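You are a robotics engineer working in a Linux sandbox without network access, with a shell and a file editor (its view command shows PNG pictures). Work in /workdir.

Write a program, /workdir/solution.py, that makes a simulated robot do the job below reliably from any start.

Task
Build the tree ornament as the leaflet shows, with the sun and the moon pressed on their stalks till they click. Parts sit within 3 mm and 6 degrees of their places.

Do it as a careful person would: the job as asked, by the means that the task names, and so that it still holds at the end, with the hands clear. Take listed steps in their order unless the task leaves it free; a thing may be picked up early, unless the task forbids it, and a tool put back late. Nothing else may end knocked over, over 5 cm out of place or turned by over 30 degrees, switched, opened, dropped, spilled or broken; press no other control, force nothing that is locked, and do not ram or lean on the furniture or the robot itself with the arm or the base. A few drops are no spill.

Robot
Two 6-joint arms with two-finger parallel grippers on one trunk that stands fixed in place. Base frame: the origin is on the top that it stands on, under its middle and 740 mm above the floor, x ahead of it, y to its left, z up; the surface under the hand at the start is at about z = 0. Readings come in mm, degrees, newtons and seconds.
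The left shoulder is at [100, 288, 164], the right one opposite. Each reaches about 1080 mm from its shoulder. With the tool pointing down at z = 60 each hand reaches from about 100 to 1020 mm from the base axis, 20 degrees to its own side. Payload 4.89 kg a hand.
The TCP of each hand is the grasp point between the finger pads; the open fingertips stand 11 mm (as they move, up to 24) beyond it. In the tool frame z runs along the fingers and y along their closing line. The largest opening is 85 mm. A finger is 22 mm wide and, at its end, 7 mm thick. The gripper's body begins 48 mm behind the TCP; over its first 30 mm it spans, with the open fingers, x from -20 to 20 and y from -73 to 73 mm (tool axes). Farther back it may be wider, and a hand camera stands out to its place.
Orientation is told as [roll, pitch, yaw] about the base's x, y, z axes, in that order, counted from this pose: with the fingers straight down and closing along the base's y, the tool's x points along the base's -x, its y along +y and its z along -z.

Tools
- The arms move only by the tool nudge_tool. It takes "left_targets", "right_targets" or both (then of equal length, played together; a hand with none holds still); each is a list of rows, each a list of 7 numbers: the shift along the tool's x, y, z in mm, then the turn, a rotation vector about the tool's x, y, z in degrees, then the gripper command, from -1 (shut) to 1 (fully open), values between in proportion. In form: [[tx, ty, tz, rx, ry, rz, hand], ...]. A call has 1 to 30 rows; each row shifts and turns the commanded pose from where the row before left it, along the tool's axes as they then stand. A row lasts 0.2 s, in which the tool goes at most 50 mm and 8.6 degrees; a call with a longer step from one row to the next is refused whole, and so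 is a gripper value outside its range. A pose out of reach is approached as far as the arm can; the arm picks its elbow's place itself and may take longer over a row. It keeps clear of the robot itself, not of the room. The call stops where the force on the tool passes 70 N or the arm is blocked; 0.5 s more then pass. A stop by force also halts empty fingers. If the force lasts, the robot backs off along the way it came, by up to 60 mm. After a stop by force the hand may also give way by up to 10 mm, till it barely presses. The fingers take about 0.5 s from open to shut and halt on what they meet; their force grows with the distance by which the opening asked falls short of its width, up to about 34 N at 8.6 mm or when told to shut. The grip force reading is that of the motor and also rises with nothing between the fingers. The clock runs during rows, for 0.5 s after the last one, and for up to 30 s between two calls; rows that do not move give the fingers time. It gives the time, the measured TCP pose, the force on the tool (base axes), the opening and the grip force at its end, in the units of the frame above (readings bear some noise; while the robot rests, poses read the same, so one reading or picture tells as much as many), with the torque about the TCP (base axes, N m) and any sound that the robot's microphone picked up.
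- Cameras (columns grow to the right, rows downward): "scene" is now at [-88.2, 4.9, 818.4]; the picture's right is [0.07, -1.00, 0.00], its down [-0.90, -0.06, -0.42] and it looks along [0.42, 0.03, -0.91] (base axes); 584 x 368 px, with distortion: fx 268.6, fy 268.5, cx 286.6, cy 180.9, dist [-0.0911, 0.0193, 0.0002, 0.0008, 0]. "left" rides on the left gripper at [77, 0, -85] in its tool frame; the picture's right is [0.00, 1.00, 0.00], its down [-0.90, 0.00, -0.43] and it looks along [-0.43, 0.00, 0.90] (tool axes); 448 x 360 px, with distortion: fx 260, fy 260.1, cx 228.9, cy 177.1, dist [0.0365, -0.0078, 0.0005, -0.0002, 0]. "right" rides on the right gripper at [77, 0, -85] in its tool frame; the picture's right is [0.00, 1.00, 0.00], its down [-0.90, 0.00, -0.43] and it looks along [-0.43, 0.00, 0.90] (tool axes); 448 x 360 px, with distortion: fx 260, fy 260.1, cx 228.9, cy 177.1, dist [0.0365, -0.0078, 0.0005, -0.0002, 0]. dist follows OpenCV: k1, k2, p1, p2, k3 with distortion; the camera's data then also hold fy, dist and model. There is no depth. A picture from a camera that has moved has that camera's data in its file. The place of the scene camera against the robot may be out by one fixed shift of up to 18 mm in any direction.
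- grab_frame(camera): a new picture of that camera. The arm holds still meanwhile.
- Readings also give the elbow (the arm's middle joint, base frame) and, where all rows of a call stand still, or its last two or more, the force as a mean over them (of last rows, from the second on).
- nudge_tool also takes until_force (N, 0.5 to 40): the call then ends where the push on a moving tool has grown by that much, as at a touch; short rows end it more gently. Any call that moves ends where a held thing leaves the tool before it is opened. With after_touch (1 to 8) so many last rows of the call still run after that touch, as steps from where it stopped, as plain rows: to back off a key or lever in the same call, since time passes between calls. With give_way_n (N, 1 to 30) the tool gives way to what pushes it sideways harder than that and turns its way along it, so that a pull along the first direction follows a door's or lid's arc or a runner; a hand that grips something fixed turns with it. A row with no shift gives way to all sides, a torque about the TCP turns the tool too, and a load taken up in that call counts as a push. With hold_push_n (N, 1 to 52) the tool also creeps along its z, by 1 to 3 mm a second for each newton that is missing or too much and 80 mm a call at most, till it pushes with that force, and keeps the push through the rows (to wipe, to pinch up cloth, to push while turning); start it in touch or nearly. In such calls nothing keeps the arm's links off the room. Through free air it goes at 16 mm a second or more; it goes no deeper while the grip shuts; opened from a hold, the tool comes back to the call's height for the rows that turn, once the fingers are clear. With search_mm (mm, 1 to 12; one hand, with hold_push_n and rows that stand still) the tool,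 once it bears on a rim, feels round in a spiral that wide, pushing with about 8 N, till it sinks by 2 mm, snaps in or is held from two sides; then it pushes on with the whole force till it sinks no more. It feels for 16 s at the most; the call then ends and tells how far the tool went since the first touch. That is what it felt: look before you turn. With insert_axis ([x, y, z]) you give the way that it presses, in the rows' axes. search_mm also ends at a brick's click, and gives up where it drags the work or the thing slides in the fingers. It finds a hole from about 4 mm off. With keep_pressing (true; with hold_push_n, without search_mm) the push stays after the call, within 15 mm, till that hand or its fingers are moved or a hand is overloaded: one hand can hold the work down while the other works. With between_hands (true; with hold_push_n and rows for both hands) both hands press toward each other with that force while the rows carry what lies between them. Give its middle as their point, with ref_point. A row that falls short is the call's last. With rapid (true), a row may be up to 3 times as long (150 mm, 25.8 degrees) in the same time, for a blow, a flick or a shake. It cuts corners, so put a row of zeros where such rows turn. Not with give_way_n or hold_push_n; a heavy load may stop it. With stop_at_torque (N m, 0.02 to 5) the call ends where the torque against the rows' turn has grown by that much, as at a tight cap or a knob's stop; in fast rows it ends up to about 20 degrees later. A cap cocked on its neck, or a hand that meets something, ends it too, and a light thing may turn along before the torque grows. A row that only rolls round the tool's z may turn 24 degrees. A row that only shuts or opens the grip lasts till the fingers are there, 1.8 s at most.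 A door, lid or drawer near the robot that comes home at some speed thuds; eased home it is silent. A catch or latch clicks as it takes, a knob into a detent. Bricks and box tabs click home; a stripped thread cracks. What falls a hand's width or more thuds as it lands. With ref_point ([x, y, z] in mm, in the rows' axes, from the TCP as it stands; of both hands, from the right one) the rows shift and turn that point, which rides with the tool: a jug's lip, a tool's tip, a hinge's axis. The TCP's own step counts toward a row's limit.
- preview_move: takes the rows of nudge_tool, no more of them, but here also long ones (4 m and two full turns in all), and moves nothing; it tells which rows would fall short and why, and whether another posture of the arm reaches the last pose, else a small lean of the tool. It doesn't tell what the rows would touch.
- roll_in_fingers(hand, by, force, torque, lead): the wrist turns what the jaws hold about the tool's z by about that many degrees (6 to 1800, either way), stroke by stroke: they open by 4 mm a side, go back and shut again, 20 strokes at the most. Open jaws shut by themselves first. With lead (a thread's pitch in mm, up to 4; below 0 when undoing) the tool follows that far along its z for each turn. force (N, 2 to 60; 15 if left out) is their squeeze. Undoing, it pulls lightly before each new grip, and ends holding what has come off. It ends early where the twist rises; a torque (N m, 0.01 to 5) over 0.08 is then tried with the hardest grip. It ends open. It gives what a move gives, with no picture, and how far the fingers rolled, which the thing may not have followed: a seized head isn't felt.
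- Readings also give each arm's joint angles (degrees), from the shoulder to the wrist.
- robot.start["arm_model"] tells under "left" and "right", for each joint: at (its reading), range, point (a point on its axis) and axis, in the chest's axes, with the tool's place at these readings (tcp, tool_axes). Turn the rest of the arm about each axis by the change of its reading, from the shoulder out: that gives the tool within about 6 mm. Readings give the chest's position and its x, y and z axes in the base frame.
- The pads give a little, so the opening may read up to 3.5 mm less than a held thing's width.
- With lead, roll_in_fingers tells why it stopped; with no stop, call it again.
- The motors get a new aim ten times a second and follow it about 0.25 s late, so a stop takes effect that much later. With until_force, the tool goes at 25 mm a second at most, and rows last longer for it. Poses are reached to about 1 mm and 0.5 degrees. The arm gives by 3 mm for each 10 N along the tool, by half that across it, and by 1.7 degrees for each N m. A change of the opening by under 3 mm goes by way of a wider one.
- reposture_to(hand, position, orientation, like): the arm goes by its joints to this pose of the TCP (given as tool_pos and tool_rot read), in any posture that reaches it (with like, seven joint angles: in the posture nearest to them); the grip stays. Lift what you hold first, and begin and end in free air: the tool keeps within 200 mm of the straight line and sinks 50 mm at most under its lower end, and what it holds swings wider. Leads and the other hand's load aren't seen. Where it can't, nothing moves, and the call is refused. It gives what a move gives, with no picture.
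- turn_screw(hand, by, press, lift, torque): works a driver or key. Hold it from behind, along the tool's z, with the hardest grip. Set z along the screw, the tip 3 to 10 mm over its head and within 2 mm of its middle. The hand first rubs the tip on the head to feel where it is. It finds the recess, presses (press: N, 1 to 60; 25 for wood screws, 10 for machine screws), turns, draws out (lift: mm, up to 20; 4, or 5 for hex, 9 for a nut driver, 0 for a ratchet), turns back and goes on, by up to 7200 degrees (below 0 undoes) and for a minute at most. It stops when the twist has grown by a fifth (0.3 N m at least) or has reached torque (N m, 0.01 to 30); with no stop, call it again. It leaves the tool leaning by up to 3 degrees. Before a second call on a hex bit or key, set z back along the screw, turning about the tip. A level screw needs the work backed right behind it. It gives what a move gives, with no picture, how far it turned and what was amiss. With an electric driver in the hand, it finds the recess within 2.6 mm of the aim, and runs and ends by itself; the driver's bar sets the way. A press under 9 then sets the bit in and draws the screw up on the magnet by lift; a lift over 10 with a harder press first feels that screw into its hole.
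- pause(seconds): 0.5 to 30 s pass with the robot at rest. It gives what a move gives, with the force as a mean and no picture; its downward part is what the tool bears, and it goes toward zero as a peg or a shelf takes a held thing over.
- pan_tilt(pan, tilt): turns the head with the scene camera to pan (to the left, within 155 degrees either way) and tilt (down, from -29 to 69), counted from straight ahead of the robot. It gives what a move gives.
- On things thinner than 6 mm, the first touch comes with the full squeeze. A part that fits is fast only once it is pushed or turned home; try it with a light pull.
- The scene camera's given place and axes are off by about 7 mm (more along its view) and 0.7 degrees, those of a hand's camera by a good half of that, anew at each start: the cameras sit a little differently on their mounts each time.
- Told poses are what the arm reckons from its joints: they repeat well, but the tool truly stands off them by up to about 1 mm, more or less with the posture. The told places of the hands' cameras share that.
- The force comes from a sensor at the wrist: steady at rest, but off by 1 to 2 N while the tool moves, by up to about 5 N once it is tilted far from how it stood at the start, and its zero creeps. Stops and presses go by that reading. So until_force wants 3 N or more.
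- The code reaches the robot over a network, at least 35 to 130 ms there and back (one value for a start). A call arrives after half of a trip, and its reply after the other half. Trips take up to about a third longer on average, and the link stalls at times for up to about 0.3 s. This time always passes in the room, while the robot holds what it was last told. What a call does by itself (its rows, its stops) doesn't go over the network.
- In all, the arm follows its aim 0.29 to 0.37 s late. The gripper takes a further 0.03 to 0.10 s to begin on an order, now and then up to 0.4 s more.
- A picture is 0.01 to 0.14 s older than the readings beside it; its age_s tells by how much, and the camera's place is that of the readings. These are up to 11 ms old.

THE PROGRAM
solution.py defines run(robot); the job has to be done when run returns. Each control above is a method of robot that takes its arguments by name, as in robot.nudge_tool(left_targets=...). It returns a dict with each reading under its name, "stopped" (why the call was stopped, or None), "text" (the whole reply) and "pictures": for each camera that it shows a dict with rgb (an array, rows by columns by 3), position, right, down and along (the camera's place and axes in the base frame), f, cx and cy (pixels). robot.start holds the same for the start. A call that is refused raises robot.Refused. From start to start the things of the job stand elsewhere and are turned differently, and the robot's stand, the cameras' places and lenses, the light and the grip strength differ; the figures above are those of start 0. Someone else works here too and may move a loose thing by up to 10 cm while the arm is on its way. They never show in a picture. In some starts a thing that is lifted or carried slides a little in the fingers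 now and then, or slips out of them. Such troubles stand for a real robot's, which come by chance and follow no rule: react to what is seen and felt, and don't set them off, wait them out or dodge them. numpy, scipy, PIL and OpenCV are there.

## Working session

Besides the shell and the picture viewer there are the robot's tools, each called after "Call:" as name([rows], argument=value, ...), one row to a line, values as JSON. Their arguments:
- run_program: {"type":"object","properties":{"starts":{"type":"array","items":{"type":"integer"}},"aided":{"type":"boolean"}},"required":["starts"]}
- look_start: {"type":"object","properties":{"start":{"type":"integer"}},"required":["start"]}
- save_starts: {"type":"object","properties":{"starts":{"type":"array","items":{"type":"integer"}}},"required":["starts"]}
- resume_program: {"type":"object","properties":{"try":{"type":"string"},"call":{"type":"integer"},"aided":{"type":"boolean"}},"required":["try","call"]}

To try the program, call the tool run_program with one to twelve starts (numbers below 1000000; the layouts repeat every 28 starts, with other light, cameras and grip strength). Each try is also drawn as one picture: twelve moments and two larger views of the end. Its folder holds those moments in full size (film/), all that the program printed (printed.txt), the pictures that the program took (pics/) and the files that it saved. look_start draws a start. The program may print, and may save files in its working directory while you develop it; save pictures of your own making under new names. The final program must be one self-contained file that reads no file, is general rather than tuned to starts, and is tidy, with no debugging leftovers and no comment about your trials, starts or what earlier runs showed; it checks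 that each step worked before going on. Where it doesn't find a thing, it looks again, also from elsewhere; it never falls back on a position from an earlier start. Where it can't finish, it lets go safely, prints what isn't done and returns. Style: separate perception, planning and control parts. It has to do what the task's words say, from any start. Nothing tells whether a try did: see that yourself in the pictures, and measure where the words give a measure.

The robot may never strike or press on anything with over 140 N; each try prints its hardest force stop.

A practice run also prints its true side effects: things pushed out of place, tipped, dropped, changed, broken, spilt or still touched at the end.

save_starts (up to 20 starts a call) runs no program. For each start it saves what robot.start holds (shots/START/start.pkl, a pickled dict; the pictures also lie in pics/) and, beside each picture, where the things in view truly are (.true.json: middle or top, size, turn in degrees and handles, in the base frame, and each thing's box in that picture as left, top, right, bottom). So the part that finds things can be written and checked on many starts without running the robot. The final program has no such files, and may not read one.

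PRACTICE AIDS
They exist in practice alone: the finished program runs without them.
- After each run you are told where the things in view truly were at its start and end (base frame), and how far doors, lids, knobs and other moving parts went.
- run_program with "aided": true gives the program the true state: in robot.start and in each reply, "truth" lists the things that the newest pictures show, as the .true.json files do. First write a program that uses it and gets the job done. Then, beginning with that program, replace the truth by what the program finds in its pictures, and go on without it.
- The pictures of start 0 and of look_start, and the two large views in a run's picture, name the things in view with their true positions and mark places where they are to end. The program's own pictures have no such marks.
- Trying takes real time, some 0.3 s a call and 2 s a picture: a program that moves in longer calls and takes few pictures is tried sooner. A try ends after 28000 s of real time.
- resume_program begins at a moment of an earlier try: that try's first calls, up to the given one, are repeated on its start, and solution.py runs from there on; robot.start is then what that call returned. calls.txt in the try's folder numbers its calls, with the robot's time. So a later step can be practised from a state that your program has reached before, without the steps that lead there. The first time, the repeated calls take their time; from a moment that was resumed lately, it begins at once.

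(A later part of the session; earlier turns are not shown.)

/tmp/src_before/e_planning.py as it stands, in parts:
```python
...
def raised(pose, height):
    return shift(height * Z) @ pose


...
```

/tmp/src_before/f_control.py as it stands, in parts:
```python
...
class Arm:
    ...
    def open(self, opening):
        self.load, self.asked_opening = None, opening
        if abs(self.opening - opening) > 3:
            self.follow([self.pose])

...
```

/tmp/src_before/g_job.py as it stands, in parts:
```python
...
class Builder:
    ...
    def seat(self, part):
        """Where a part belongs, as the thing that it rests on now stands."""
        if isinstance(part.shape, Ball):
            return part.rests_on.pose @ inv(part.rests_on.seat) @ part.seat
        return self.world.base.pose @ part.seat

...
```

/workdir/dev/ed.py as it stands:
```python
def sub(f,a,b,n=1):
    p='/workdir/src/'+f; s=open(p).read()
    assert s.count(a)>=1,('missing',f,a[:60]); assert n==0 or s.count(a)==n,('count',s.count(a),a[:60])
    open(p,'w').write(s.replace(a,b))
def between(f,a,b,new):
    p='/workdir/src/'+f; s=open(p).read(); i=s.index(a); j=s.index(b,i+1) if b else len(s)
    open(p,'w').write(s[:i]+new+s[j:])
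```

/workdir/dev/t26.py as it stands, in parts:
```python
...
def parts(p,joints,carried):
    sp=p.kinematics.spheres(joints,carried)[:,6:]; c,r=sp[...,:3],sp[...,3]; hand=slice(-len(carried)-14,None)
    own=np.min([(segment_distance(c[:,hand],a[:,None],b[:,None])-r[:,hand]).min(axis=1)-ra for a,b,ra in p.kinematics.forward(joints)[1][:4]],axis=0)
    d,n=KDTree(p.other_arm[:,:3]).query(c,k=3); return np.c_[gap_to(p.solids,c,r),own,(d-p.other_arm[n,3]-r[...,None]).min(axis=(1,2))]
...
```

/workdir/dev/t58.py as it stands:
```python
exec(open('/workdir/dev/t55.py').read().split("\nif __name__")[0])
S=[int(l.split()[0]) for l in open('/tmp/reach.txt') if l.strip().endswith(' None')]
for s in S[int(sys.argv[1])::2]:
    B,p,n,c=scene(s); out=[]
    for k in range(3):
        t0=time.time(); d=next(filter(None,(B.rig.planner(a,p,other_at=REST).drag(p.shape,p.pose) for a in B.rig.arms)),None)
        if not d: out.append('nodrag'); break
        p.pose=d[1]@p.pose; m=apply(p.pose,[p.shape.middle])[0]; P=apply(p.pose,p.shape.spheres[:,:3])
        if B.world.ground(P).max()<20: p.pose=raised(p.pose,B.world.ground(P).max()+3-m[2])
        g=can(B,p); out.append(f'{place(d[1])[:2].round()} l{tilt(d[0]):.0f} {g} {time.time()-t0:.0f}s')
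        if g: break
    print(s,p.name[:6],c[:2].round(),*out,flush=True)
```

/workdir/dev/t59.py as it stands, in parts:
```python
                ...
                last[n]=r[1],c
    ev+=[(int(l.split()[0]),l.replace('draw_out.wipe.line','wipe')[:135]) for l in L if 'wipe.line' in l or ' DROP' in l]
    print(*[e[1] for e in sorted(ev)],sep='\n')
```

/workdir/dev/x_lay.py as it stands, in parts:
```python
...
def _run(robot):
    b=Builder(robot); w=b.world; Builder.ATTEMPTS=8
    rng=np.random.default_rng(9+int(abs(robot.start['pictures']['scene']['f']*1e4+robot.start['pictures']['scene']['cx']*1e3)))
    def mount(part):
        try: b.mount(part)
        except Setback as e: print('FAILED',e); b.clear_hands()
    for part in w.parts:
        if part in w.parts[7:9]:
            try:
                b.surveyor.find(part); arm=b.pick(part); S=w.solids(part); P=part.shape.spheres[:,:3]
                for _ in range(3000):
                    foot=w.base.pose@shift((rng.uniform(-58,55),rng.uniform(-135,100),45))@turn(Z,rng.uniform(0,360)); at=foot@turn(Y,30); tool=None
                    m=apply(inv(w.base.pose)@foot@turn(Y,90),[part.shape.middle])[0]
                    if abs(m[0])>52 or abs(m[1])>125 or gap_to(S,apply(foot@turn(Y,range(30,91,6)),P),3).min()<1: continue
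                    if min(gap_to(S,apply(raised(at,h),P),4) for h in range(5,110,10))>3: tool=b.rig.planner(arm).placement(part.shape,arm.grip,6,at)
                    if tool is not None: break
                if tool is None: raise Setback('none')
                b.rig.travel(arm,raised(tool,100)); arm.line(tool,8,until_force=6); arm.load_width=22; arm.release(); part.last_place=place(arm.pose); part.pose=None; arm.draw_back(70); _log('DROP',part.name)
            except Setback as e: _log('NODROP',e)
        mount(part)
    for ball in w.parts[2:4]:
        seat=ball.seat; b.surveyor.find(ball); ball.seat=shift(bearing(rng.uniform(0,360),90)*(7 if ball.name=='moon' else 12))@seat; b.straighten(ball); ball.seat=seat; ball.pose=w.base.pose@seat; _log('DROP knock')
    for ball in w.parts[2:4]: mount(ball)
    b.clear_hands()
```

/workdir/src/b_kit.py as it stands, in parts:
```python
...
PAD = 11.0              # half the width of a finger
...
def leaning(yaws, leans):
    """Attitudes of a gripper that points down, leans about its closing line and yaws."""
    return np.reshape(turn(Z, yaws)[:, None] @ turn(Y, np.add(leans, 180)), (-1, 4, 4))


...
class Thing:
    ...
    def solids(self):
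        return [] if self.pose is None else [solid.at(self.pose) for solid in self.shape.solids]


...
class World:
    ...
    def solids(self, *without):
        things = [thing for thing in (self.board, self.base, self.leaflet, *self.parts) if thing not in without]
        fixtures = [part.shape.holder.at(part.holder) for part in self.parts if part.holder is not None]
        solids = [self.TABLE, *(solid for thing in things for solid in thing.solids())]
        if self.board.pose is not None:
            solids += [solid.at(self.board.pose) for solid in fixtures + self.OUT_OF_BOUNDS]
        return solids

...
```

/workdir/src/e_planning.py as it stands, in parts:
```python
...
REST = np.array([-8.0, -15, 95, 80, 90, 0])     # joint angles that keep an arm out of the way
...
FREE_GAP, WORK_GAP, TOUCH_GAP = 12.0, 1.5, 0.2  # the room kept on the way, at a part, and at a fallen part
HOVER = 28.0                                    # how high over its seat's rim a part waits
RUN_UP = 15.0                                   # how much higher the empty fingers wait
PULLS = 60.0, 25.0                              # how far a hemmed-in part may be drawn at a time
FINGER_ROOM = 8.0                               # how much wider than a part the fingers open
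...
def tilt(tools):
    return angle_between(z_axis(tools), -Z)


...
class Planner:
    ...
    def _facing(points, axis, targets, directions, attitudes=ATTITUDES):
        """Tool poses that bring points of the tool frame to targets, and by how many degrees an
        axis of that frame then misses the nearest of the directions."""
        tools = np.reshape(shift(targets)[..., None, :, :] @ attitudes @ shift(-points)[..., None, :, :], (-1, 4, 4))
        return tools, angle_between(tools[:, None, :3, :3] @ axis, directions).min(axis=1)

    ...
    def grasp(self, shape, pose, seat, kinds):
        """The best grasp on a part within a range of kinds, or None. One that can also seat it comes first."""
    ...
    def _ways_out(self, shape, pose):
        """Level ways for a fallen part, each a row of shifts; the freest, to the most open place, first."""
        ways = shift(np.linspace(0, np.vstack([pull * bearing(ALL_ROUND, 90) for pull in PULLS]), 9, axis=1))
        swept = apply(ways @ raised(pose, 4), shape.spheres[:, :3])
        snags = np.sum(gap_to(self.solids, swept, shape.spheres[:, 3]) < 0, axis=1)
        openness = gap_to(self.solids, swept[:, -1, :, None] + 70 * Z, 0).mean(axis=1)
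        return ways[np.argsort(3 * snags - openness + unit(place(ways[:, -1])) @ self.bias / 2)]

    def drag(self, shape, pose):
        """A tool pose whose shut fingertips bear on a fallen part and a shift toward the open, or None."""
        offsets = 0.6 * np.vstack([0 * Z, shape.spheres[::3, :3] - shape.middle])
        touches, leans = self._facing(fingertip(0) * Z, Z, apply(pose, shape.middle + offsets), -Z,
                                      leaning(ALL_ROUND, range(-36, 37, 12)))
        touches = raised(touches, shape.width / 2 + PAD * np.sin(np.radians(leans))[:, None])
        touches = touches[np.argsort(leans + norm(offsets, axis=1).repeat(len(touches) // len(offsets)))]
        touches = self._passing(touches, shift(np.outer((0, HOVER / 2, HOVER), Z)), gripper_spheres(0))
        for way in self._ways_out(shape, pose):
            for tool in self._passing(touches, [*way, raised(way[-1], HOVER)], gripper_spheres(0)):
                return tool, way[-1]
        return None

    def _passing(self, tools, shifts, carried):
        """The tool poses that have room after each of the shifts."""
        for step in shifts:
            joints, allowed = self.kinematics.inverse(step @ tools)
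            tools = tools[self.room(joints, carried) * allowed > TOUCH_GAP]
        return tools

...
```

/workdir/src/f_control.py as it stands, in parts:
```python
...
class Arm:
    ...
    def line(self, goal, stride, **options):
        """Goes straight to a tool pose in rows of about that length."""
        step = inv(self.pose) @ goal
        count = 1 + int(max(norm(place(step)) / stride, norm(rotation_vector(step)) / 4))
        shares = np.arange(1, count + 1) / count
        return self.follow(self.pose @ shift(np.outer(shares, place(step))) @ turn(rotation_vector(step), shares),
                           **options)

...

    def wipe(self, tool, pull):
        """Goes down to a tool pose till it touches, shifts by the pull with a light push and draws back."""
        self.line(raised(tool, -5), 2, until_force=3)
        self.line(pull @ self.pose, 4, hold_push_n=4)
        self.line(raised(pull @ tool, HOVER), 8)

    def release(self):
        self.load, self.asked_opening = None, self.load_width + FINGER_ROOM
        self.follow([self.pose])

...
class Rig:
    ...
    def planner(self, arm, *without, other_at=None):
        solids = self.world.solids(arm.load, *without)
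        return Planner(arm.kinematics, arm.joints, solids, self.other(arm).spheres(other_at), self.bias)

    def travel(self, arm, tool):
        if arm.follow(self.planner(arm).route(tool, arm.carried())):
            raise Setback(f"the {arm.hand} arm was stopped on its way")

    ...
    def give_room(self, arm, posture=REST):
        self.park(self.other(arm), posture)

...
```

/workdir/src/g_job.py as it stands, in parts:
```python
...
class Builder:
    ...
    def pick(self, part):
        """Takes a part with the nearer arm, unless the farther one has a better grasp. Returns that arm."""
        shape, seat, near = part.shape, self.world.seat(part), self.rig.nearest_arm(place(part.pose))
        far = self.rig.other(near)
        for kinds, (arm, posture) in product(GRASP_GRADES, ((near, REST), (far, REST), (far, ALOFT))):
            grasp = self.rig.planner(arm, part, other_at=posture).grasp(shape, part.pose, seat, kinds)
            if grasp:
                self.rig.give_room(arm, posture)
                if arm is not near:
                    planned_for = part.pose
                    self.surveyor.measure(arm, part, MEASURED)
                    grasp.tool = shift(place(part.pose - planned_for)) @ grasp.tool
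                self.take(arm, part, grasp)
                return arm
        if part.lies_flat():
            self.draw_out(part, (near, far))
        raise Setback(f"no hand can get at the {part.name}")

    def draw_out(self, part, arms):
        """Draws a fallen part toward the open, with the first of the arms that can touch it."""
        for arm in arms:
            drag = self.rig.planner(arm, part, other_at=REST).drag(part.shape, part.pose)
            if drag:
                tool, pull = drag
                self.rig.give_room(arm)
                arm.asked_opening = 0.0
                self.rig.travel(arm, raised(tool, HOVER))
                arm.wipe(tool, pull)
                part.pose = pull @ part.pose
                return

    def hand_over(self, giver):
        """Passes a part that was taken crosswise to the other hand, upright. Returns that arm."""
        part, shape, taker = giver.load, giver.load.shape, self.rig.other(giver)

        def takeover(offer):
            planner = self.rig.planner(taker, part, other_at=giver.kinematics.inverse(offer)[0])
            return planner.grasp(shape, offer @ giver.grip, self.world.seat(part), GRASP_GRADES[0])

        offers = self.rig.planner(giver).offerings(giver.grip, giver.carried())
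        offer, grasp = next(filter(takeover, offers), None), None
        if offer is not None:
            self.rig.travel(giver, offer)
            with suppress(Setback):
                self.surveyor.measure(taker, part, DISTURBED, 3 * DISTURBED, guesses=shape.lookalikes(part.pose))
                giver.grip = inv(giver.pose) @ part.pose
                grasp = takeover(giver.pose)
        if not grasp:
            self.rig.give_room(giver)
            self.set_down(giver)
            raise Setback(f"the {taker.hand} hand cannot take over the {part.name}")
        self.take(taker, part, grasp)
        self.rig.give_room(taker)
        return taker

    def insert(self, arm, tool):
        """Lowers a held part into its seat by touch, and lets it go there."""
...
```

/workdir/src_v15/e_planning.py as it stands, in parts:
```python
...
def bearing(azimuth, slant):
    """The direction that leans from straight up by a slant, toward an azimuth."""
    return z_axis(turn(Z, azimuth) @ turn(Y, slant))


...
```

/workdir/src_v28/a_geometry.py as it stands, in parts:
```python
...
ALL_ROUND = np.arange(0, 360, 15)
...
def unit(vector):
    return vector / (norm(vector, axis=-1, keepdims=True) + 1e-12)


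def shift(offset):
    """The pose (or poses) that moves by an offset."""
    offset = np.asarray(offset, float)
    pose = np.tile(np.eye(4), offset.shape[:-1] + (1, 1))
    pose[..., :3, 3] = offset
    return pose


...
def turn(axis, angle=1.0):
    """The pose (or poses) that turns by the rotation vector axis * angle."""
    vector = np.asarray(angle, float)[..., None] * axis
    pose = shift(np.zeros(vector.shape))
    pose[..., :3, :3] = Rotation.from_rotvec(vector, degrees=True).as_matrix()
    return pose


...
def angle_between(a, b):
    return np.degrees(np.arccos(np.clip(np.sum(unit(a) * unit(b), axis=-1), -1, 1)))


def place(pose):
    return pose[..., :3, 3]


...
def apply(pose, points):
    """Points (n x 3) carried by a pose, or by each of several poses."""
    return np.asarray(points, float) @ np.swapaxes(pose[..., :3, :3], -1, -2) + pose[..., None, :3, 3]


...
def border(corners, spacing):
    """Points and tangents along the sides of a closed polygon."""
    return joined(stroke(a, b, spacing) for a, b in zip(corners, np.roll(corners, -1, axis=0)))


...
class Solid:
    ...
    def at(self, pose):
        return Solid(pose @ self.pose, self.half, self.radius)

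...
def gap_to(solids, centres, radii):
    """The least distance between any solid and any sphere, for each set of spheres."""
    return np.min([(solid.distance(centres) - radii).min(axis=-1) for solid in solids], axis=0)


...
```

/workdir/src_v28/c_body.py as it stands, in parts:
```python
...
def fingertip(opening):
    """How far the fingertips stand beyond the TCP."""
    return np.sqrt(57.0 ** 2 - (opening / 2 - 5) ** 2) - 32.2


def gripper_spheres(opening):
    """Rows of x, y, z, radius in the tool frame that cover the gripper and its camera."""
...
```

Call:
run_program(starts=[121,128,130,136,139,146], aided=true)

```text
start 121: the program ran to its end; ended at 931 s after 456 calls; force stops 0; side effects: none; picture: runs/035_start121/film.png
truly, at the start (base frame, mm): tall wooden tree half middle [335.0, 230.0, 66.0], turned -90.0 degrees; green resin tree half middle [335.0, -190.0, 72.0], turned -90.0 degrees; short wooden tree half middle [145.0, 230.0, 53.0], turned -90.0 degrees; teal resin tree half middle [145.0, -190.0, 54.0], turned -90.0 degrees; tall wooden tree half middle [240.0, 230.0, 66.0], turned -90.0 degrees; green resin tree half middle [240.0, -190.0, 72.0], turned -90.0 degrees; long walnut stalk middle [195.0, -275.0, 86.0], turned -90.0 degrees; short walnut stalk middle [195.0, 315.0, 66.0], turned -90.0 degrees; orange sun ball middle [99.0, 144.0, 31.0], turned -8.0 degrees; white moon ball middle [376.0, -259.0, 27.0], turned 20.0 degrees; ornament leaflet middle [524.0, 12.0, 133.0], turned -89.0 degrees; red t-shirt middle [518.0, 427.0, 31.0], its own corners (two of the hem, then the upper outer ends) [[595.0, 434.0, 1.0], [523.0, 424.0, 1.0], [467.0, 528.0, 1.0], [572.0, 352.0, 1.0]], the middle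 of its top edge [433.0, 451.0, 5.0], 20% lying open; blue ornament base middle [237.0, 20.0, 28.0], turned -90.0 degrees; ornament parts board middle [235.0, 20.0, 15.0], turned -90.0 degrees
truly, at the end (base frame, mm): tall wooden tree half middle [218.0, 115.0, 77.0], turned -90.0 degrees; green resin tree half middle [217.0, -75.0, 98.0], turned 0.0 degrees; short wooden tree half middle [209.0, 20.0, 64.0], turned -90.0 degrees; teal resin tree half middle [209.0, 20.0, 80.0], turned 180.0 degrees; tall wooden tree half middle [217.0, -75.0, 77.0], turned -90.0 degrees; green resin tree half middle [218.0, 115.0, 98.0], turned 180.0 degrees; long walnut stalk middle [277.0, 68.0, 97.0], turned -32.0 degrees; short walnut stalk middle [277.0, -28.0, 77.0], turned -150.0 degrees; orange sun ball middle [277.0, 68.0, 178.0], turned 5.0 degrees; white moon ball middle [277.0, -28.0, 133.0], turned 65.0 degrees; red t-shirt middle [518.0, 427.0, 31.0], its own corners (two of the hem, then the upper outer ends) [[595.0, 434.0, 1.0], [523.0, 424.0, 1.0], [467.0, 528.0, 1.0], [572.0, 352.0, 1.0]], the middle of its top edge [433.0, 451.0, 5.0], 20% lying open
Trying again: the short stalk was leaning.
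Trying again: the long stalk was leaning.

start 128: the program ran to its end; ended at 951 s after 461 calls; force stops 0; side effects: none; picture: runs/035_start128/film.png
truly, at the start (base frame, mm): tall wooden tree half middle [335.0, 180.0, 66.0], turned -90.0 degrees; green resin tree half middle [335.0, -240.0, 72.0], turned -90.0 degrees; short wooden tree half middle [145.0, 180.0, 53.0], turned -90.0 degrees; teal resin tree half middle [145.0, -240.0, 54.0], turned -90.0 degrees; tall wooden tree half middle [240.0, 180.0, 66.0], turned -90.0 degrees; green resin tree half middle [240.0, -240.0, 72.0], turned -90.0 degrees; long walnut stalk middle [195.0, -325.0, 86.0], turned -90.0 degrees; short walnut stalk middle [195.0, 265.0, 66.0], turned -90.0 degrees; orange sun ball middle [101.0, -12.0, 31.0], turned 139.0 degrees; white moon ball middle [91.0, 164.0, 27.0], turned -148.0 degrees; ornament leaflet middle [521.0, -6.0, 133.0], turned -88.0 degrees; red t-shirt middle [518.0, 377.0, 31.0], its own corners (two of the hem, then the upper outer ends) [[595.0, 384.0, 1.0], [523.0, 374.0, 1.0], [467.0, 478.0, 1.0], [572.0, 302.0, 1.0]], the middle of its top edge [433.0, 401.0, 5.0], 20% lying open; blue ornament base middle [237.0, -30.0, 28.0], turned -90.0 degrees; ornament parts board middle [235.0, -30.0, 15.0], turned -90.0 degrees
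truly, at the end (base frame, mm): tall wooden tree half middle [216.0, 65.0, 77.0], turned -90.0 degrees; green resin tree half middle [218.0, -125.0, 98.0], turned 0.0 degrees; short wooden tree half middle [209.0, -30.0, 64.0], turned -89.0 degrees; teal resin tree half middle [209.0, -30.0, 80.0], turned 1.0 degrees; tall wooden tree half middle [218.0, -125.0, 77.0], turned -90.0 degrees; green resin tree half middle [216.0, 64.0, 98.0], turned 0.0 degrees; long walnut stalk middle [277.0, 18.0, 97.0], turned -29.0 degrees; short walnut stalk middle [277.0, -78.0, 77.0], turned -119.0 degrees; orange sun ball middle [277.0, 18.0, 178.0], turned 125.0 degrees; white moon ball middle [277.0, -78.0, 133.0], turned -149.0 degrees; red t-shirt middle [518.0, 377.0, 31.0], its own corners (two of the hem, then the upper outer ends) [[595.0, 384.0, 1.0], [523.0, 374.0, 1.0], [467.0, 478.0, 1.0], [572.0, 302.0, 1.0]], the middle of its top edge [433.0, 401.0, 5.0], 20% lying open
Trying again: the long stalk was leaning.

start 130: the program ran to its end; ended at 1020 s after 515 calls; force stops 0; side effects: none; picture: runs/035_start130/film.png
truly, at the start (base frame, mm): tall wooden tree half middle [385.0, 230.0, 66.0], turned -90.0 degrees; green resin tree half middle [385.0, -190.0, 72.0], turned -90.0 degrees; short wooden tree half middle [195.0, 230.0, 53.0], turned -90.0 degrees; teal resin tree half middle [195.0, -190.0, 54.0], turned -90.0 degrees; tall wooden tree half middle [290.0, 230.0, 66.0], turned -90.0 degrees; green resin tree half middle [290.0, -190.0, 72.0], turned -90.0 degrees; long walnut stalk middle [245.0, -275.0, 86.0], turned -90.0 degrees; short walnut stalk middle [245.0, 315.0, 66.0], turned -90.0 degrees; orange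 sun ball middle [402.0, 59.0, 31.0], turned -60.0 degrees; white moon ball middle [101.0, 189.0, 13.0], turned -38.0 degrees; ornament leaflet middle [563.0, 54.0, 133.0], turned -85.0 degrees; red t-shirt middle [568.0, 427.0, 31.0], its own corners (two of the hem, then the upper outer ends) [[645.0, 434.0, 1.0], [573.0, 424.0, 1.0], [517.0, 528.0, 1.0], [622.0, 352.0, 1.0]], the middle of its top edge [483.0, 451.0, 5.0], 20% lying open; blue ornament base middle [287.0, 20.0, 28.0], turned -90.0 degrees; ornament parts board middle [285.0, 20.0, 15.0], turned -90.0 degrees
truly, at the end (base frame, mm): tall wooden tree half middle [268.0, 114.0, 77.0], turned -90.0 degrees; green resin tree half middle [267.0, -75.0, 98.0], turned 0.0 degrees; short wooden tree half middle [260.0, 20.0, 64.0], turned -90.0 degrees; teal resin tree half middle [260.0, 20.0, 80.0], turned 0.0 degrees; tall wooden tree half middle [267.0, -75.0, 77.0], turned -90.0 degrees; green resin tree half middle [268.0, 114.0, 98.0], turned 0.0 degrees; long walnut stalk middle [327.0, 68.0, 97.0], turned -59.0 degrees; short walnut stalk middle [327.0, -28.0, 77.0], turned -145.0 degrees; orange sun ball middle [327.0, 68.0, 178.0], turned -59.0 degrees; white moon ball middle [327.0, -28.0, 133.0], turned -37.0 degrees; red t-shirt middle [568.0, 427.0, 31.0], its own corners (two of the hem, then the upper outer ends) [[645.0, 434.0, 1.0], [573.0, 424.0, 1.0], [517.0, 528.0, 1.0], [622.0, 352.0, 1.0]], the middle of its top edge [483.0, 451.0, 5.0], 20% lying open; ornament leaflet middle [563.0, 54.0, 133.0], turned -85.0 degrees
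Trying again: the long stalk was leaning.

start 136: the program ran to its end; ended at 1034 s after 483 calls; force stops 0; side effects: none; picture: runs/035_start136/film.png
truly, at the start (base frame, mm): tall wooden tree half middle [435.0, 180.0, 66.0], turned -90.0 degrees; green resin tree half middle [435.0, -240.0, 72.0], turned -90.0 degrees; short wooden tree half middle [245.0, 180.0, 53.0], turned -90.0 degrees; teal resin tree half middle [245.0, -240.0, 54.0], turned -90.0 degrees; tall wooden tree half middle [340.0, 180.0, 66.0], turned -90.0 degrees; green resin tree half middle [340.0, -240.0, 72.0], turned -90.0 degrees; long walnut stalk middle [295.0, -325.0, 86.0], turned -90.0 degrees; short walnut stalk middle [295.0, 265.0, 66.0], turned -90.0 degrees; orange sun ball middle [152.0, -223.0, 17.0], turned 23.0 degrees; white moon ball middle [246.0, -350.0, 27.0], turned -87.0 degrees; ornament leaflet middle [619.0, -20.0, 133.0], turned -94.0 degrees; red t-shirt middle [618.0, 377.0, 31.0], its own corners (two of the hem, then the upper outer ends) [[695.0, 384.0, 1.0], [623.0, 374.0, 1.0], [567.0, 478.0, 1.0], [672.0, 302.0, 1.0]], the middle of its top edge [533.0, 401.0, 5.0], 20% lying open; blue ornament base middle [337.0, -30.0, 28.0], turned -90.0 degrees; ornament parts board middle [335.0, -30.0, 15.0], turned -90.0 degrees
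truly, at the end (base frame, mm): tall wooden tree half middle [316.0, 65.0, 77.0], turned -90.0 degrees; green resin tree half middle [317.0, -125.0, 98.0], turned 0.0 degrees; short wooden tree half middle [309.0, -30.0, 64.0], turned -90.0 degrees; teal resin tree half middle [310.0, -30.0, 80.0], turned 180.0 degrees; tall wooden tree half middle [317.0, -125.0, 77.0], turned -90.0 degrees; green resin tree half middle [316.0, 65.0, 98.0], turned 0.0 degrees; long walnut stalk middle [377.0, 18.0, 97.0], turned -32.0 degrees; short walnut stalk middle [377.0, -78.0, 77.0], turned -121.0 degrees; orange sun ball middle [377.0, 18.0, 178.0], turned 39.0 degrees; white moon ball middle [377.0, -78.0, 133.0], turned -44.0 degrees; red t-shirt middle [618.0, 377.0, 31.0], its own corners (two of the hem, then the upper outer ends) [[695.0, 384.0, 1.0], [623.0, 374.0, 1.0], [567.0, 478.0, 1.0], [672.0, 302.0, 1.0]], the middle of its top edge [533.0, 401.0, 5.0], 20% lying open
Trying again: the right hand cannot take over the teal resin half.
Trying again: the short stalk was leaning.
Trying again: the long stalk was leaning.

start 139: the program ran to its end; ended at 1659 s after 700 calls; force stops 0; side effects: none; picture: runs/035_start139/film.png
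truly, at the start (base frame, mm): tall wooden tree half middle [385.0, 180.0, 66.0], turned -90.0 degrees; green resin tree half middle [385.0, -240.0, 72.0], turned -90.0 degrees; short wooden tree half middle [195.0, 180.0, 53.0], turned -90.0 degrees; teal resin tree half middle [195.0, -240.0, 54.0], turned -90.0 degrees; tall wooden tree half middle [290.0, 180.0, 66.0], turned -90.0 degrees; green resin tree half middle [290.0, -240.0, 72.0], turned -90.0 degrees; long walnut stalk middle [245.0, -325.0, 86.0], turned -90.0 degrees; short walnut stalk middle [245.0, 265.0, 66.0], turned -90.0 degrees; orange sun ball middle [199.0, 251.0, 31.0], turned 84.0 degrees; white moon ball middle [111.0, 221.0, 13.0], turned -106.0 degrees; ornament leaflet middle [568.0, -59.0, 133.0], turned -91.0 degrees; red t-shirt middle [568.0, 377.0, 31.0], its own corners (two of the hem, then the upper outer ends) [[645.0, 384.0, 1.0], [573.0, 374.0, 1.0], [517.0, 478.0, 1.0], [622.0, 302.0, 1.0]], the middle of its top edge [483.0, 401.0, 5.0], 20% lying open; blue ornament base middle [287.0, -30.0, 28.0], turned -90.0 degrees; ornament parts board middle [285.0, -30.0, 15.0], turned -90.0 degrees
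truly, at the end (base frame, mm): tall wooden tree half middle [267.0, 65.0, 77.0], turned -90.0 degrees; green resin tree half middle [267.0, -125.0, 98.0], turned 0.0 degrees; short wooden tree half middle [259.0, -30.0, 64.0], turned -90.0 degrees; teal resin tree half middle [259.0, -30.0, 80.0], turned 180.0 degrees; tall wooden tree half middle [267.0, -125.0, 77.0], turned -90.0 degrees; green resin tree half middle [305.0, -104.0, 43.0], turned -163.0 degrees; long walnut stalk middle [327.0, 18.0, 97.0], turned -30.0 degrees; short walnut stalk middle [327.0, -79.0, 77.0], turned -124.0 degrees; orange sun ball middle [327.0, 18.0, 178.0], turned 69.0 degrees; white moon ball middle [327.0, -79.0, 133.0], turned -72.0 degrees; red t-shirt middle [568.0, 377.0, 31.0], its own corners (two of the hem, then the upper outer ends) [[645.0, 384.0, 1.0], [573.0, 374.0, 1.0], [517.0, 478.0, 1.0], [622.0, 302.0, 1.0]], the middle of its top edge [483.0, 401.0, 5.0], 20% lying open; ornament leaflet middle [568.0, -59.0, 133.0], turned -91.0 degrees
Trying again: no hand can get at the teal resin half.
Trying again: the left hand cannot take over the teal resin half.
Trying again: no hand can get at the teal resin half.
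Trying again: no hand can get at the left resin half.
Trying again: no hand can get at the left resin half.
Trying again: no hand can get at the left resin half.
Trying again: no hand can get at the left resin half.
Trying again: no hand can get at the left resin half.
Trying again: no hand can get at the left resin half.
Trying again: no hand can get at the left resin half.
Trying again: no hand can get at the left resin half.
FAILED the left resin half could not be seated
Trying again: the short stalk was leaning.
Trying again: the long stalk was leaning.

start 146: the program ran to its end; ended at 1363 s after 637 calls; force stops 0; side effects: none; picture: runs/035_start146/film.png
truly, at the start (base frame, mm): tall wooden tree half middle [385.0, 180.0, 66.0], turned -90.0 degrees; green resin tree half middle [385.0, -240.0, 72.0], turned -90.0 degrees; short wooden tree half middle [195.0, 180.0, 53.0], turned -90.0 degrees; teal resin tree half middle [195.0, -240.0, 54.0], turned -90.0 degrees; tall wooden tree half middle [290.0, 180.0, 66.0], turned -90.0 degrees; green resin tree half middle [290.0, -240.0, 72.0], turned -90.0 degrees; long walnut stalk middle [245.0, -325.0, 86.0], turned -90.0 degrees; short walnut stalk middle [245.0, 265.0, 66.0], turned -90.0 degrees; orange sun ball middle [83.0, 77.0, 17.0], turned 95.0 degrees; white moon ball middle [404.0, 87.0, 27.0], turned 18.0 degrees; ornament leaflet middle [554.0, -65.0, 133.0], turned -87.0 degrees; red t-shirt middle [568.0, 377.0, 31.0], its own corners (two of the hem, then the upper outer ends) [[645.0, 384.0, 1.0], [573.0, 374.0, 1.0], [517.0, 478.0, 1.0], [622.0, 302.0, 1.0]], the middle of its top edge [483.0, 401.0, 5.0], 20% lying open; blue ornament base middle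 [287.0, -30.0, 28.0], turned -90.0 degrees; ornament parts board middle [285.0, -30.0, 15.0], turned -90.0 degrees
truly, at the end (base frame, mm): tall wooden tree half middle [268.0, 66.0, 77.0], turned -90.0 degrees; green resin tree half middle [267.0, -125.0, 98.0], turned 0.0 degrees; short wooden tree half middle [259.0, -30.0, 64.0], turned -90.0 degrees; teal resin tree half middle [259.0, -30.0, 80.0], turned -180.0 degrees; tall wooden tree half middle [267.0, -125.0, 77.0], turned -90.0 degrees; green resin tree half middle [267.0, 66.0, 98.0], turned 180.0 degrees; long walnut stalk middle [328.0, 18.0, 97.0], turned -31.0 degrees; short walnut stalk middle [327.0, -78.0, 77.0], turned -120.0 degrees; orange sun ball middle [328.0, 18.0, 178.0], turned -167.0 degrees; white moon ball middle [327.0, -78.0, 133.0], turned -12.0 degrees; red t-shirt middle [568.0, 377.0, 31.0], its own corners (two of the hem, then the upper outer ends) [[645.0, 384.0, 1.0], [573.0, 374.0, 1.0], [517.0, 478.0, 1.0], [622.0, 302.0, 1.0]], the middle of its top edge [483.0, 401.0, 5.0], 20% lying open; ornament leaflet middle [554.0, -65.0, 133.0], turned -87.0 degrees
Trying again: the sun slipped out of the fingers.
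Trying again: the sun has to be taken another way.
Trying again: the sun has to be taken another way.
Trying again: the sun has to be taken another way.
Trying again: the sun has to be taken another way.
Trying again: the sun has to be taken another way.
Trying again: the sun has to be taken another way.
Trying again: the right wooden half did not go into its seat.
Trying again: the long stalk was leaning.
```

```bash
cd /workdir && grep -c " DROP .*resin" runs/035_*/log.txt | tr '\n' ' '; echo; grep -E "wipe|SEEN (teal|left) resin| DROP" runs/035_start139/log.txt | sed 's/draw_out.wipe.line/wipe/; s/ op 0.0.*  / /; s/resin half //' | cut -c1-110 | sed -n 3,42p
```

```text
runs/035_start121/log.txt:2 runs/035_start128/log.txt:2 runs/035_start130/log.txt:2 runs/035_start136/log.txt:2 runs/035_start139/log.txt:2 runs/035_start146/log.txt:2 
257 492s SEEN teal [328.9 -23.2  41.7] tilt 89.5 ERR [ 1.9 -0.2 -1.3] ttilt 90
259 510s r wipe [338.6 -23.6  72.3] F [-0.5 -0.4  1. ] stopped in row 16 TOUCH
260 514s r wipe [391.2 -23.7  55.9] F [ 0.  -0.3  0.5] 
261 515s r wipe [399.3 -23.3 100.6] F [-0.4 -0.4 -0.4] 
285 569s SEEN teal [332.9 -23.7  43.2] tilt 89.8 ERR [0.9 0.3 0.2] ttilt 90
301 612s SEEN teal [174.3 -31.2  17. ] tilt 89.7 ERR [ 0.3  0.8 -1. ] ttilt 90
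303 630s r wipe [173.9 -30.6  45.3] F [0.2 0.1 1.1] stopped in row 16 TOUCH
304 634s r wipe [157.6  26.8  41.2] F [-0.2 -0.2  0.2] 
305 636s r wipe [158.5  26.5  72.3] F [ 0.1 -0.1  0.4] 
330 692s SEEN teal [173.4 -29.5  17.1] tilt 89.7 ERR [ 0.4  0.5 -0.9] ttilt 90
343 721s SEEN teal [291.2  -2.3 371.6] tilt 1.3 ERR [0.2 0.7 1.6] ttilt 1
359 754s SEEN teal [317.9  13.7 377.8] tilt 30.2 ERR [ 0.9 -0.3 -0.2] ttilt 30
372 790s SEEN teal [259.  -29.3  82.5] tilt 0.2 ERR [0.  0.7 2.5] ttilt 1
379 804s SEEN left [ 290.8 -240.2   70.6] tilt 0.3 ERR [ 0.8 -0.2 -1.4] ttilt 0
389 831s DROP left resin half
407 880s SEEN left [ 305.7 -104.2   41.6] tilt 89.7 ERR [ 1.7 -0.2 -1.4] ttilt 90
409 895s r wipe [ 325.2 -113.1   71.6] F [-0.4 -0.3  0.6] stopped in row 16 TOUCH
410 899s r wipe [ 382.7 -110.8   57.2] F [-0.7 -0.8 -0.2] 
411 901s r wipe [ 384.7 -112.7   98.8] F [-0.3 -0.5 -0.3] 
436 961s SEEN left [ 305.7 -103.7   41.4] tilt 89.6 ERR [ 1.7  0.3 -1.6] ttilt 90
438 978s r wipe [ 324.6 -112.6   71.7] F [-0.1 -0.8  1. ] stopped in row 16 TOUCH
439 982s r wipe [ 384.  -109.6   57.2] F [-0.5 -0.7  0. ] 
440 983s r wipe [ 384.3 -112.5   99.1] F [-0.8 -0.6 -0.3] 
464 1038s SEEN left [ 305.5 -103.7   41.8] tilt 89.6 ERR [ 1.5  0.3 -1.2] ttilt 90
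466 1055s r wipe [ 306.6 -114.3   69.9] F [-0.5 -0.1  1.2] stopped in row 16 TOUCH
467 1059s r wipe [ 322.2 -172.6   69.2] F [-0.8  0.1  0.3] 
468 1061s r wipe [ 322.6 -172.4   97. ] F [-0.1 -0.2 -0.3] 
493 1122s SEEN left [ 306.5 -103.6   41.7] tilt 89.6 ERR [ 1.5  0.4 -1.3] ttilt 90
495 1140s r wipe [ 326.  -112.7   71.7] F [ 0.  -0.7  0.6] stopped in row 16 TOUCH
496 1144s r wipe [ 383.2 -110.2   57. ] F [-0.6 -1.  -0.5] 
497 1146s r wipe [ 385.4 -113.3   98.5] F [-0.7 -0.7 -0.9] 
521 1200s SEEN left [ 306.9 -103.7   41.3] tilt 89.5 ERR [ 1.9  0.3 -1.7] ttilt 90
523 1220s r wipe [292.1 -88.9  69.7] F [-0.9  0.1  1.2] stopped in row 16 TOUCH
524 1224s r wipe [ 292.5 -149.    69.9] F [-1.   2.4  4.3] 
525 1225s r wipe [ 291.9 -149.8   96.3] F [-0.9 -0.1 -0.2] 
549 1289s SEEN left [ 306.7 -103.6   41.5] tilt 89.5 ERR [ 1.7  0.4 -1.5] ttilt 90
552 1312s r wipe [291.1 -88.8  70. ] F [-0.4 -0.4  1.4] stopped in row 16 TOUCH
553 1316s r wipe [ 291.9 -147.6   69.8] F [-0.7  2.   4. ] 
554 1317s r wipe [ 291.1 -149.1   97.2] F [-0.7 -0.4  0.1] 
578 1378s SEEN left [ 306.8 -103.8   41. ] tilt 89.6 ERR [ 1.8  0.2 -2. ] ttilt 90
```

```bash
cd /workdir && export OMP_NUM_THREADS=1 OPENBLAS_NUM_THREADS=1 && python - <<'E'
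import sys; sys.path.insert(0,'/workdir/dev')
from ed import *
between('e_planning.py','    def drag(self','    def _passing(self','''    def push(self, shape, pose):
        """A tool pose with the shut fingertips behind a fallen part and a shift toward the open, or None."""
        fingers, rim = gripper_spheres(0), border(apply(pose, shape.patch), 14)[0]
        outward = unit((rim - apply(pose, [shape.middle])) * (1, 1, 0))
        spots = np.vstack([rim + clearance * outward for clearance in (12, 20)])
        tools, leans = self._facing(fingertip(0) * Z, Z, spots, -Z, leaning(range(0, 360, 20), range(-30, 31, 15)))
        tools = raised(tools, PAD * np.sin(np.radians(leans))[:, None])
        beside = gap_to([solid.at(pose) for solid in shape.solids], apply(tools, fingers[:, :3]), fingers[:, 3])
        tools = self._passing(tools[beside > WORK_GAP], shift(np.outer((0, HOVER / 2, HOVER), Z)), fingers)
        inward = (apply(pose, [shape.middle]) - place(tools @ shift(fingertip(0) * Z))) * (1, 1, 0)
        for way in self._ways_out(shape, pose):
            askew = angle_between(inward, place(way[-1])) + tilt(tools) / 3
            behind = tools[np.argsort(askew)[:np.sum(askew < 40)]]
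            for tool in self._passing(behind, [*way, raised(way[-1], HOVER)], fingers):
                return tool, way[-1]
        return None

''')
sub('e_planning.py','pull * bearing(ALL_ROUND, 90) for pull in PULLS','reach * bearing(ALL_ROUND, 90) for reach in PUSHES')
sub('e_planning.py','PULLS = 60.0, 25.0                              # how far a hemmed-in part may be drawn at a time','PUSHES = 64.0, 32.0                             # how far a hemmed-in part may be pushed at a time')
between('f_control.py','    def wipe(self','    def release(self','')
between('g_job.py','    def draw_out(self','    def hand_over(self','''    def push_out(self, part, arms):
        """Pushes a fallen part toward the open, with the first of the arms that can get behind it."""
        for arm in arms:
            push = self.rig.planner(arm, part, other_at=REST).push(part.shape, part.pose)
            if push:
                tool, way = push
                self.rig.give_room(arm)
                arm.asked_opening = 0.0
                self.rig.travel(arm, raised(tool, HOVER))
                if not arm.line(tool, 2, until_force=4) and not arm.line(way @ tool, 2, until_force=4):
                    part.pose = way @ part.pose
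                arm.line(raised(arm.pose, HOVER), 8)
                return

''')
sub('g_job.py','self.draw_out(part','self.push_out(part')
E
awk 'length>120' src/*.py; sed -i 's/\.drag(/.push(/' dev/t58.py
python dev/t58.py 0 > /tmp/a.txt 2>&1 & python dev/t58.py 1 > /tmp/b.txt 2>&1; wait; cat /tmp/a.txt /tmp/b.txt | wc -l;  cat /tmp/a.txt /tmp/b.txt | grep -E "nodrag| None [0-9]|Error" | cut -c1-130
python - <<'E'
s=open('/workdir/dev/x_lay.py').read()
s=s.replace("                    if tool is not None: break\n","""                    if tool is not None:
                        flat=raised(foot,-2)@turn(Y,90); n+=1
                        if n>12 or not any(b.rig.planner(a,part,other_at=REST).grasp(part.shape,flat,w.seat(part),(1,None)) for a in b.rig.arms): break
""").replace("S=w.solids(part);","S=w.solids(part); n=0;").replace('range(3000)','range(9000)')
s=s[:s.index("    for ball in w.parts[2:4]:\n")]+s[s.index("    for ball in w.parts[2:4]: mount"):]
open('/workdir/dev/x_lay.py','w').write(s)
E
dev/build.sh dev/x_lay.py
```

```text
24
5 left r [-22.  51.] [ 45. -45.] l15 None 7s [-16.  28.] l30 None 11s [ 16. -28.] l15 None 7s
15 left r [11. 28.] [ 23. -23.] l30 None 9s [-23.  23.] l15 None 9s [ 23. -23.] l30 None 9s
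141 left r [26. 19.] [-28.  16.] l15 None 9s [ 28. -16.] l30 None 8s [-28.  16.] l15 None 9s
56 left r [ -3. -55.] [ 28. -16.] l15 None 11s [-28.  16.] l15 None 10s [ 28. -16.] l15 None 10s
148 teal r [ 27. -75.] [-28.  16.] l15 None 10s [-31.   8.] l30 (1, 8) 2s
17 right  [  3. -33.] [ 0. 32.] l15 None 8s [-23. -23.] l30 None 9s [ 0. 32.] l15 None 8s
77 left r [ 9. 65.] [ -0. -32.] l15 None 13s [-16. -28.] l30 None 10s [ 0. 32.] l30 None 12s
107 teal r [19.  5.] [-16.  28.] l30 None 8s nodrag
135 teal r [-33.  36.] [28. 16.] l15 None 9s [16. 28.] l30 (8, None) 5s
1852 lines
```

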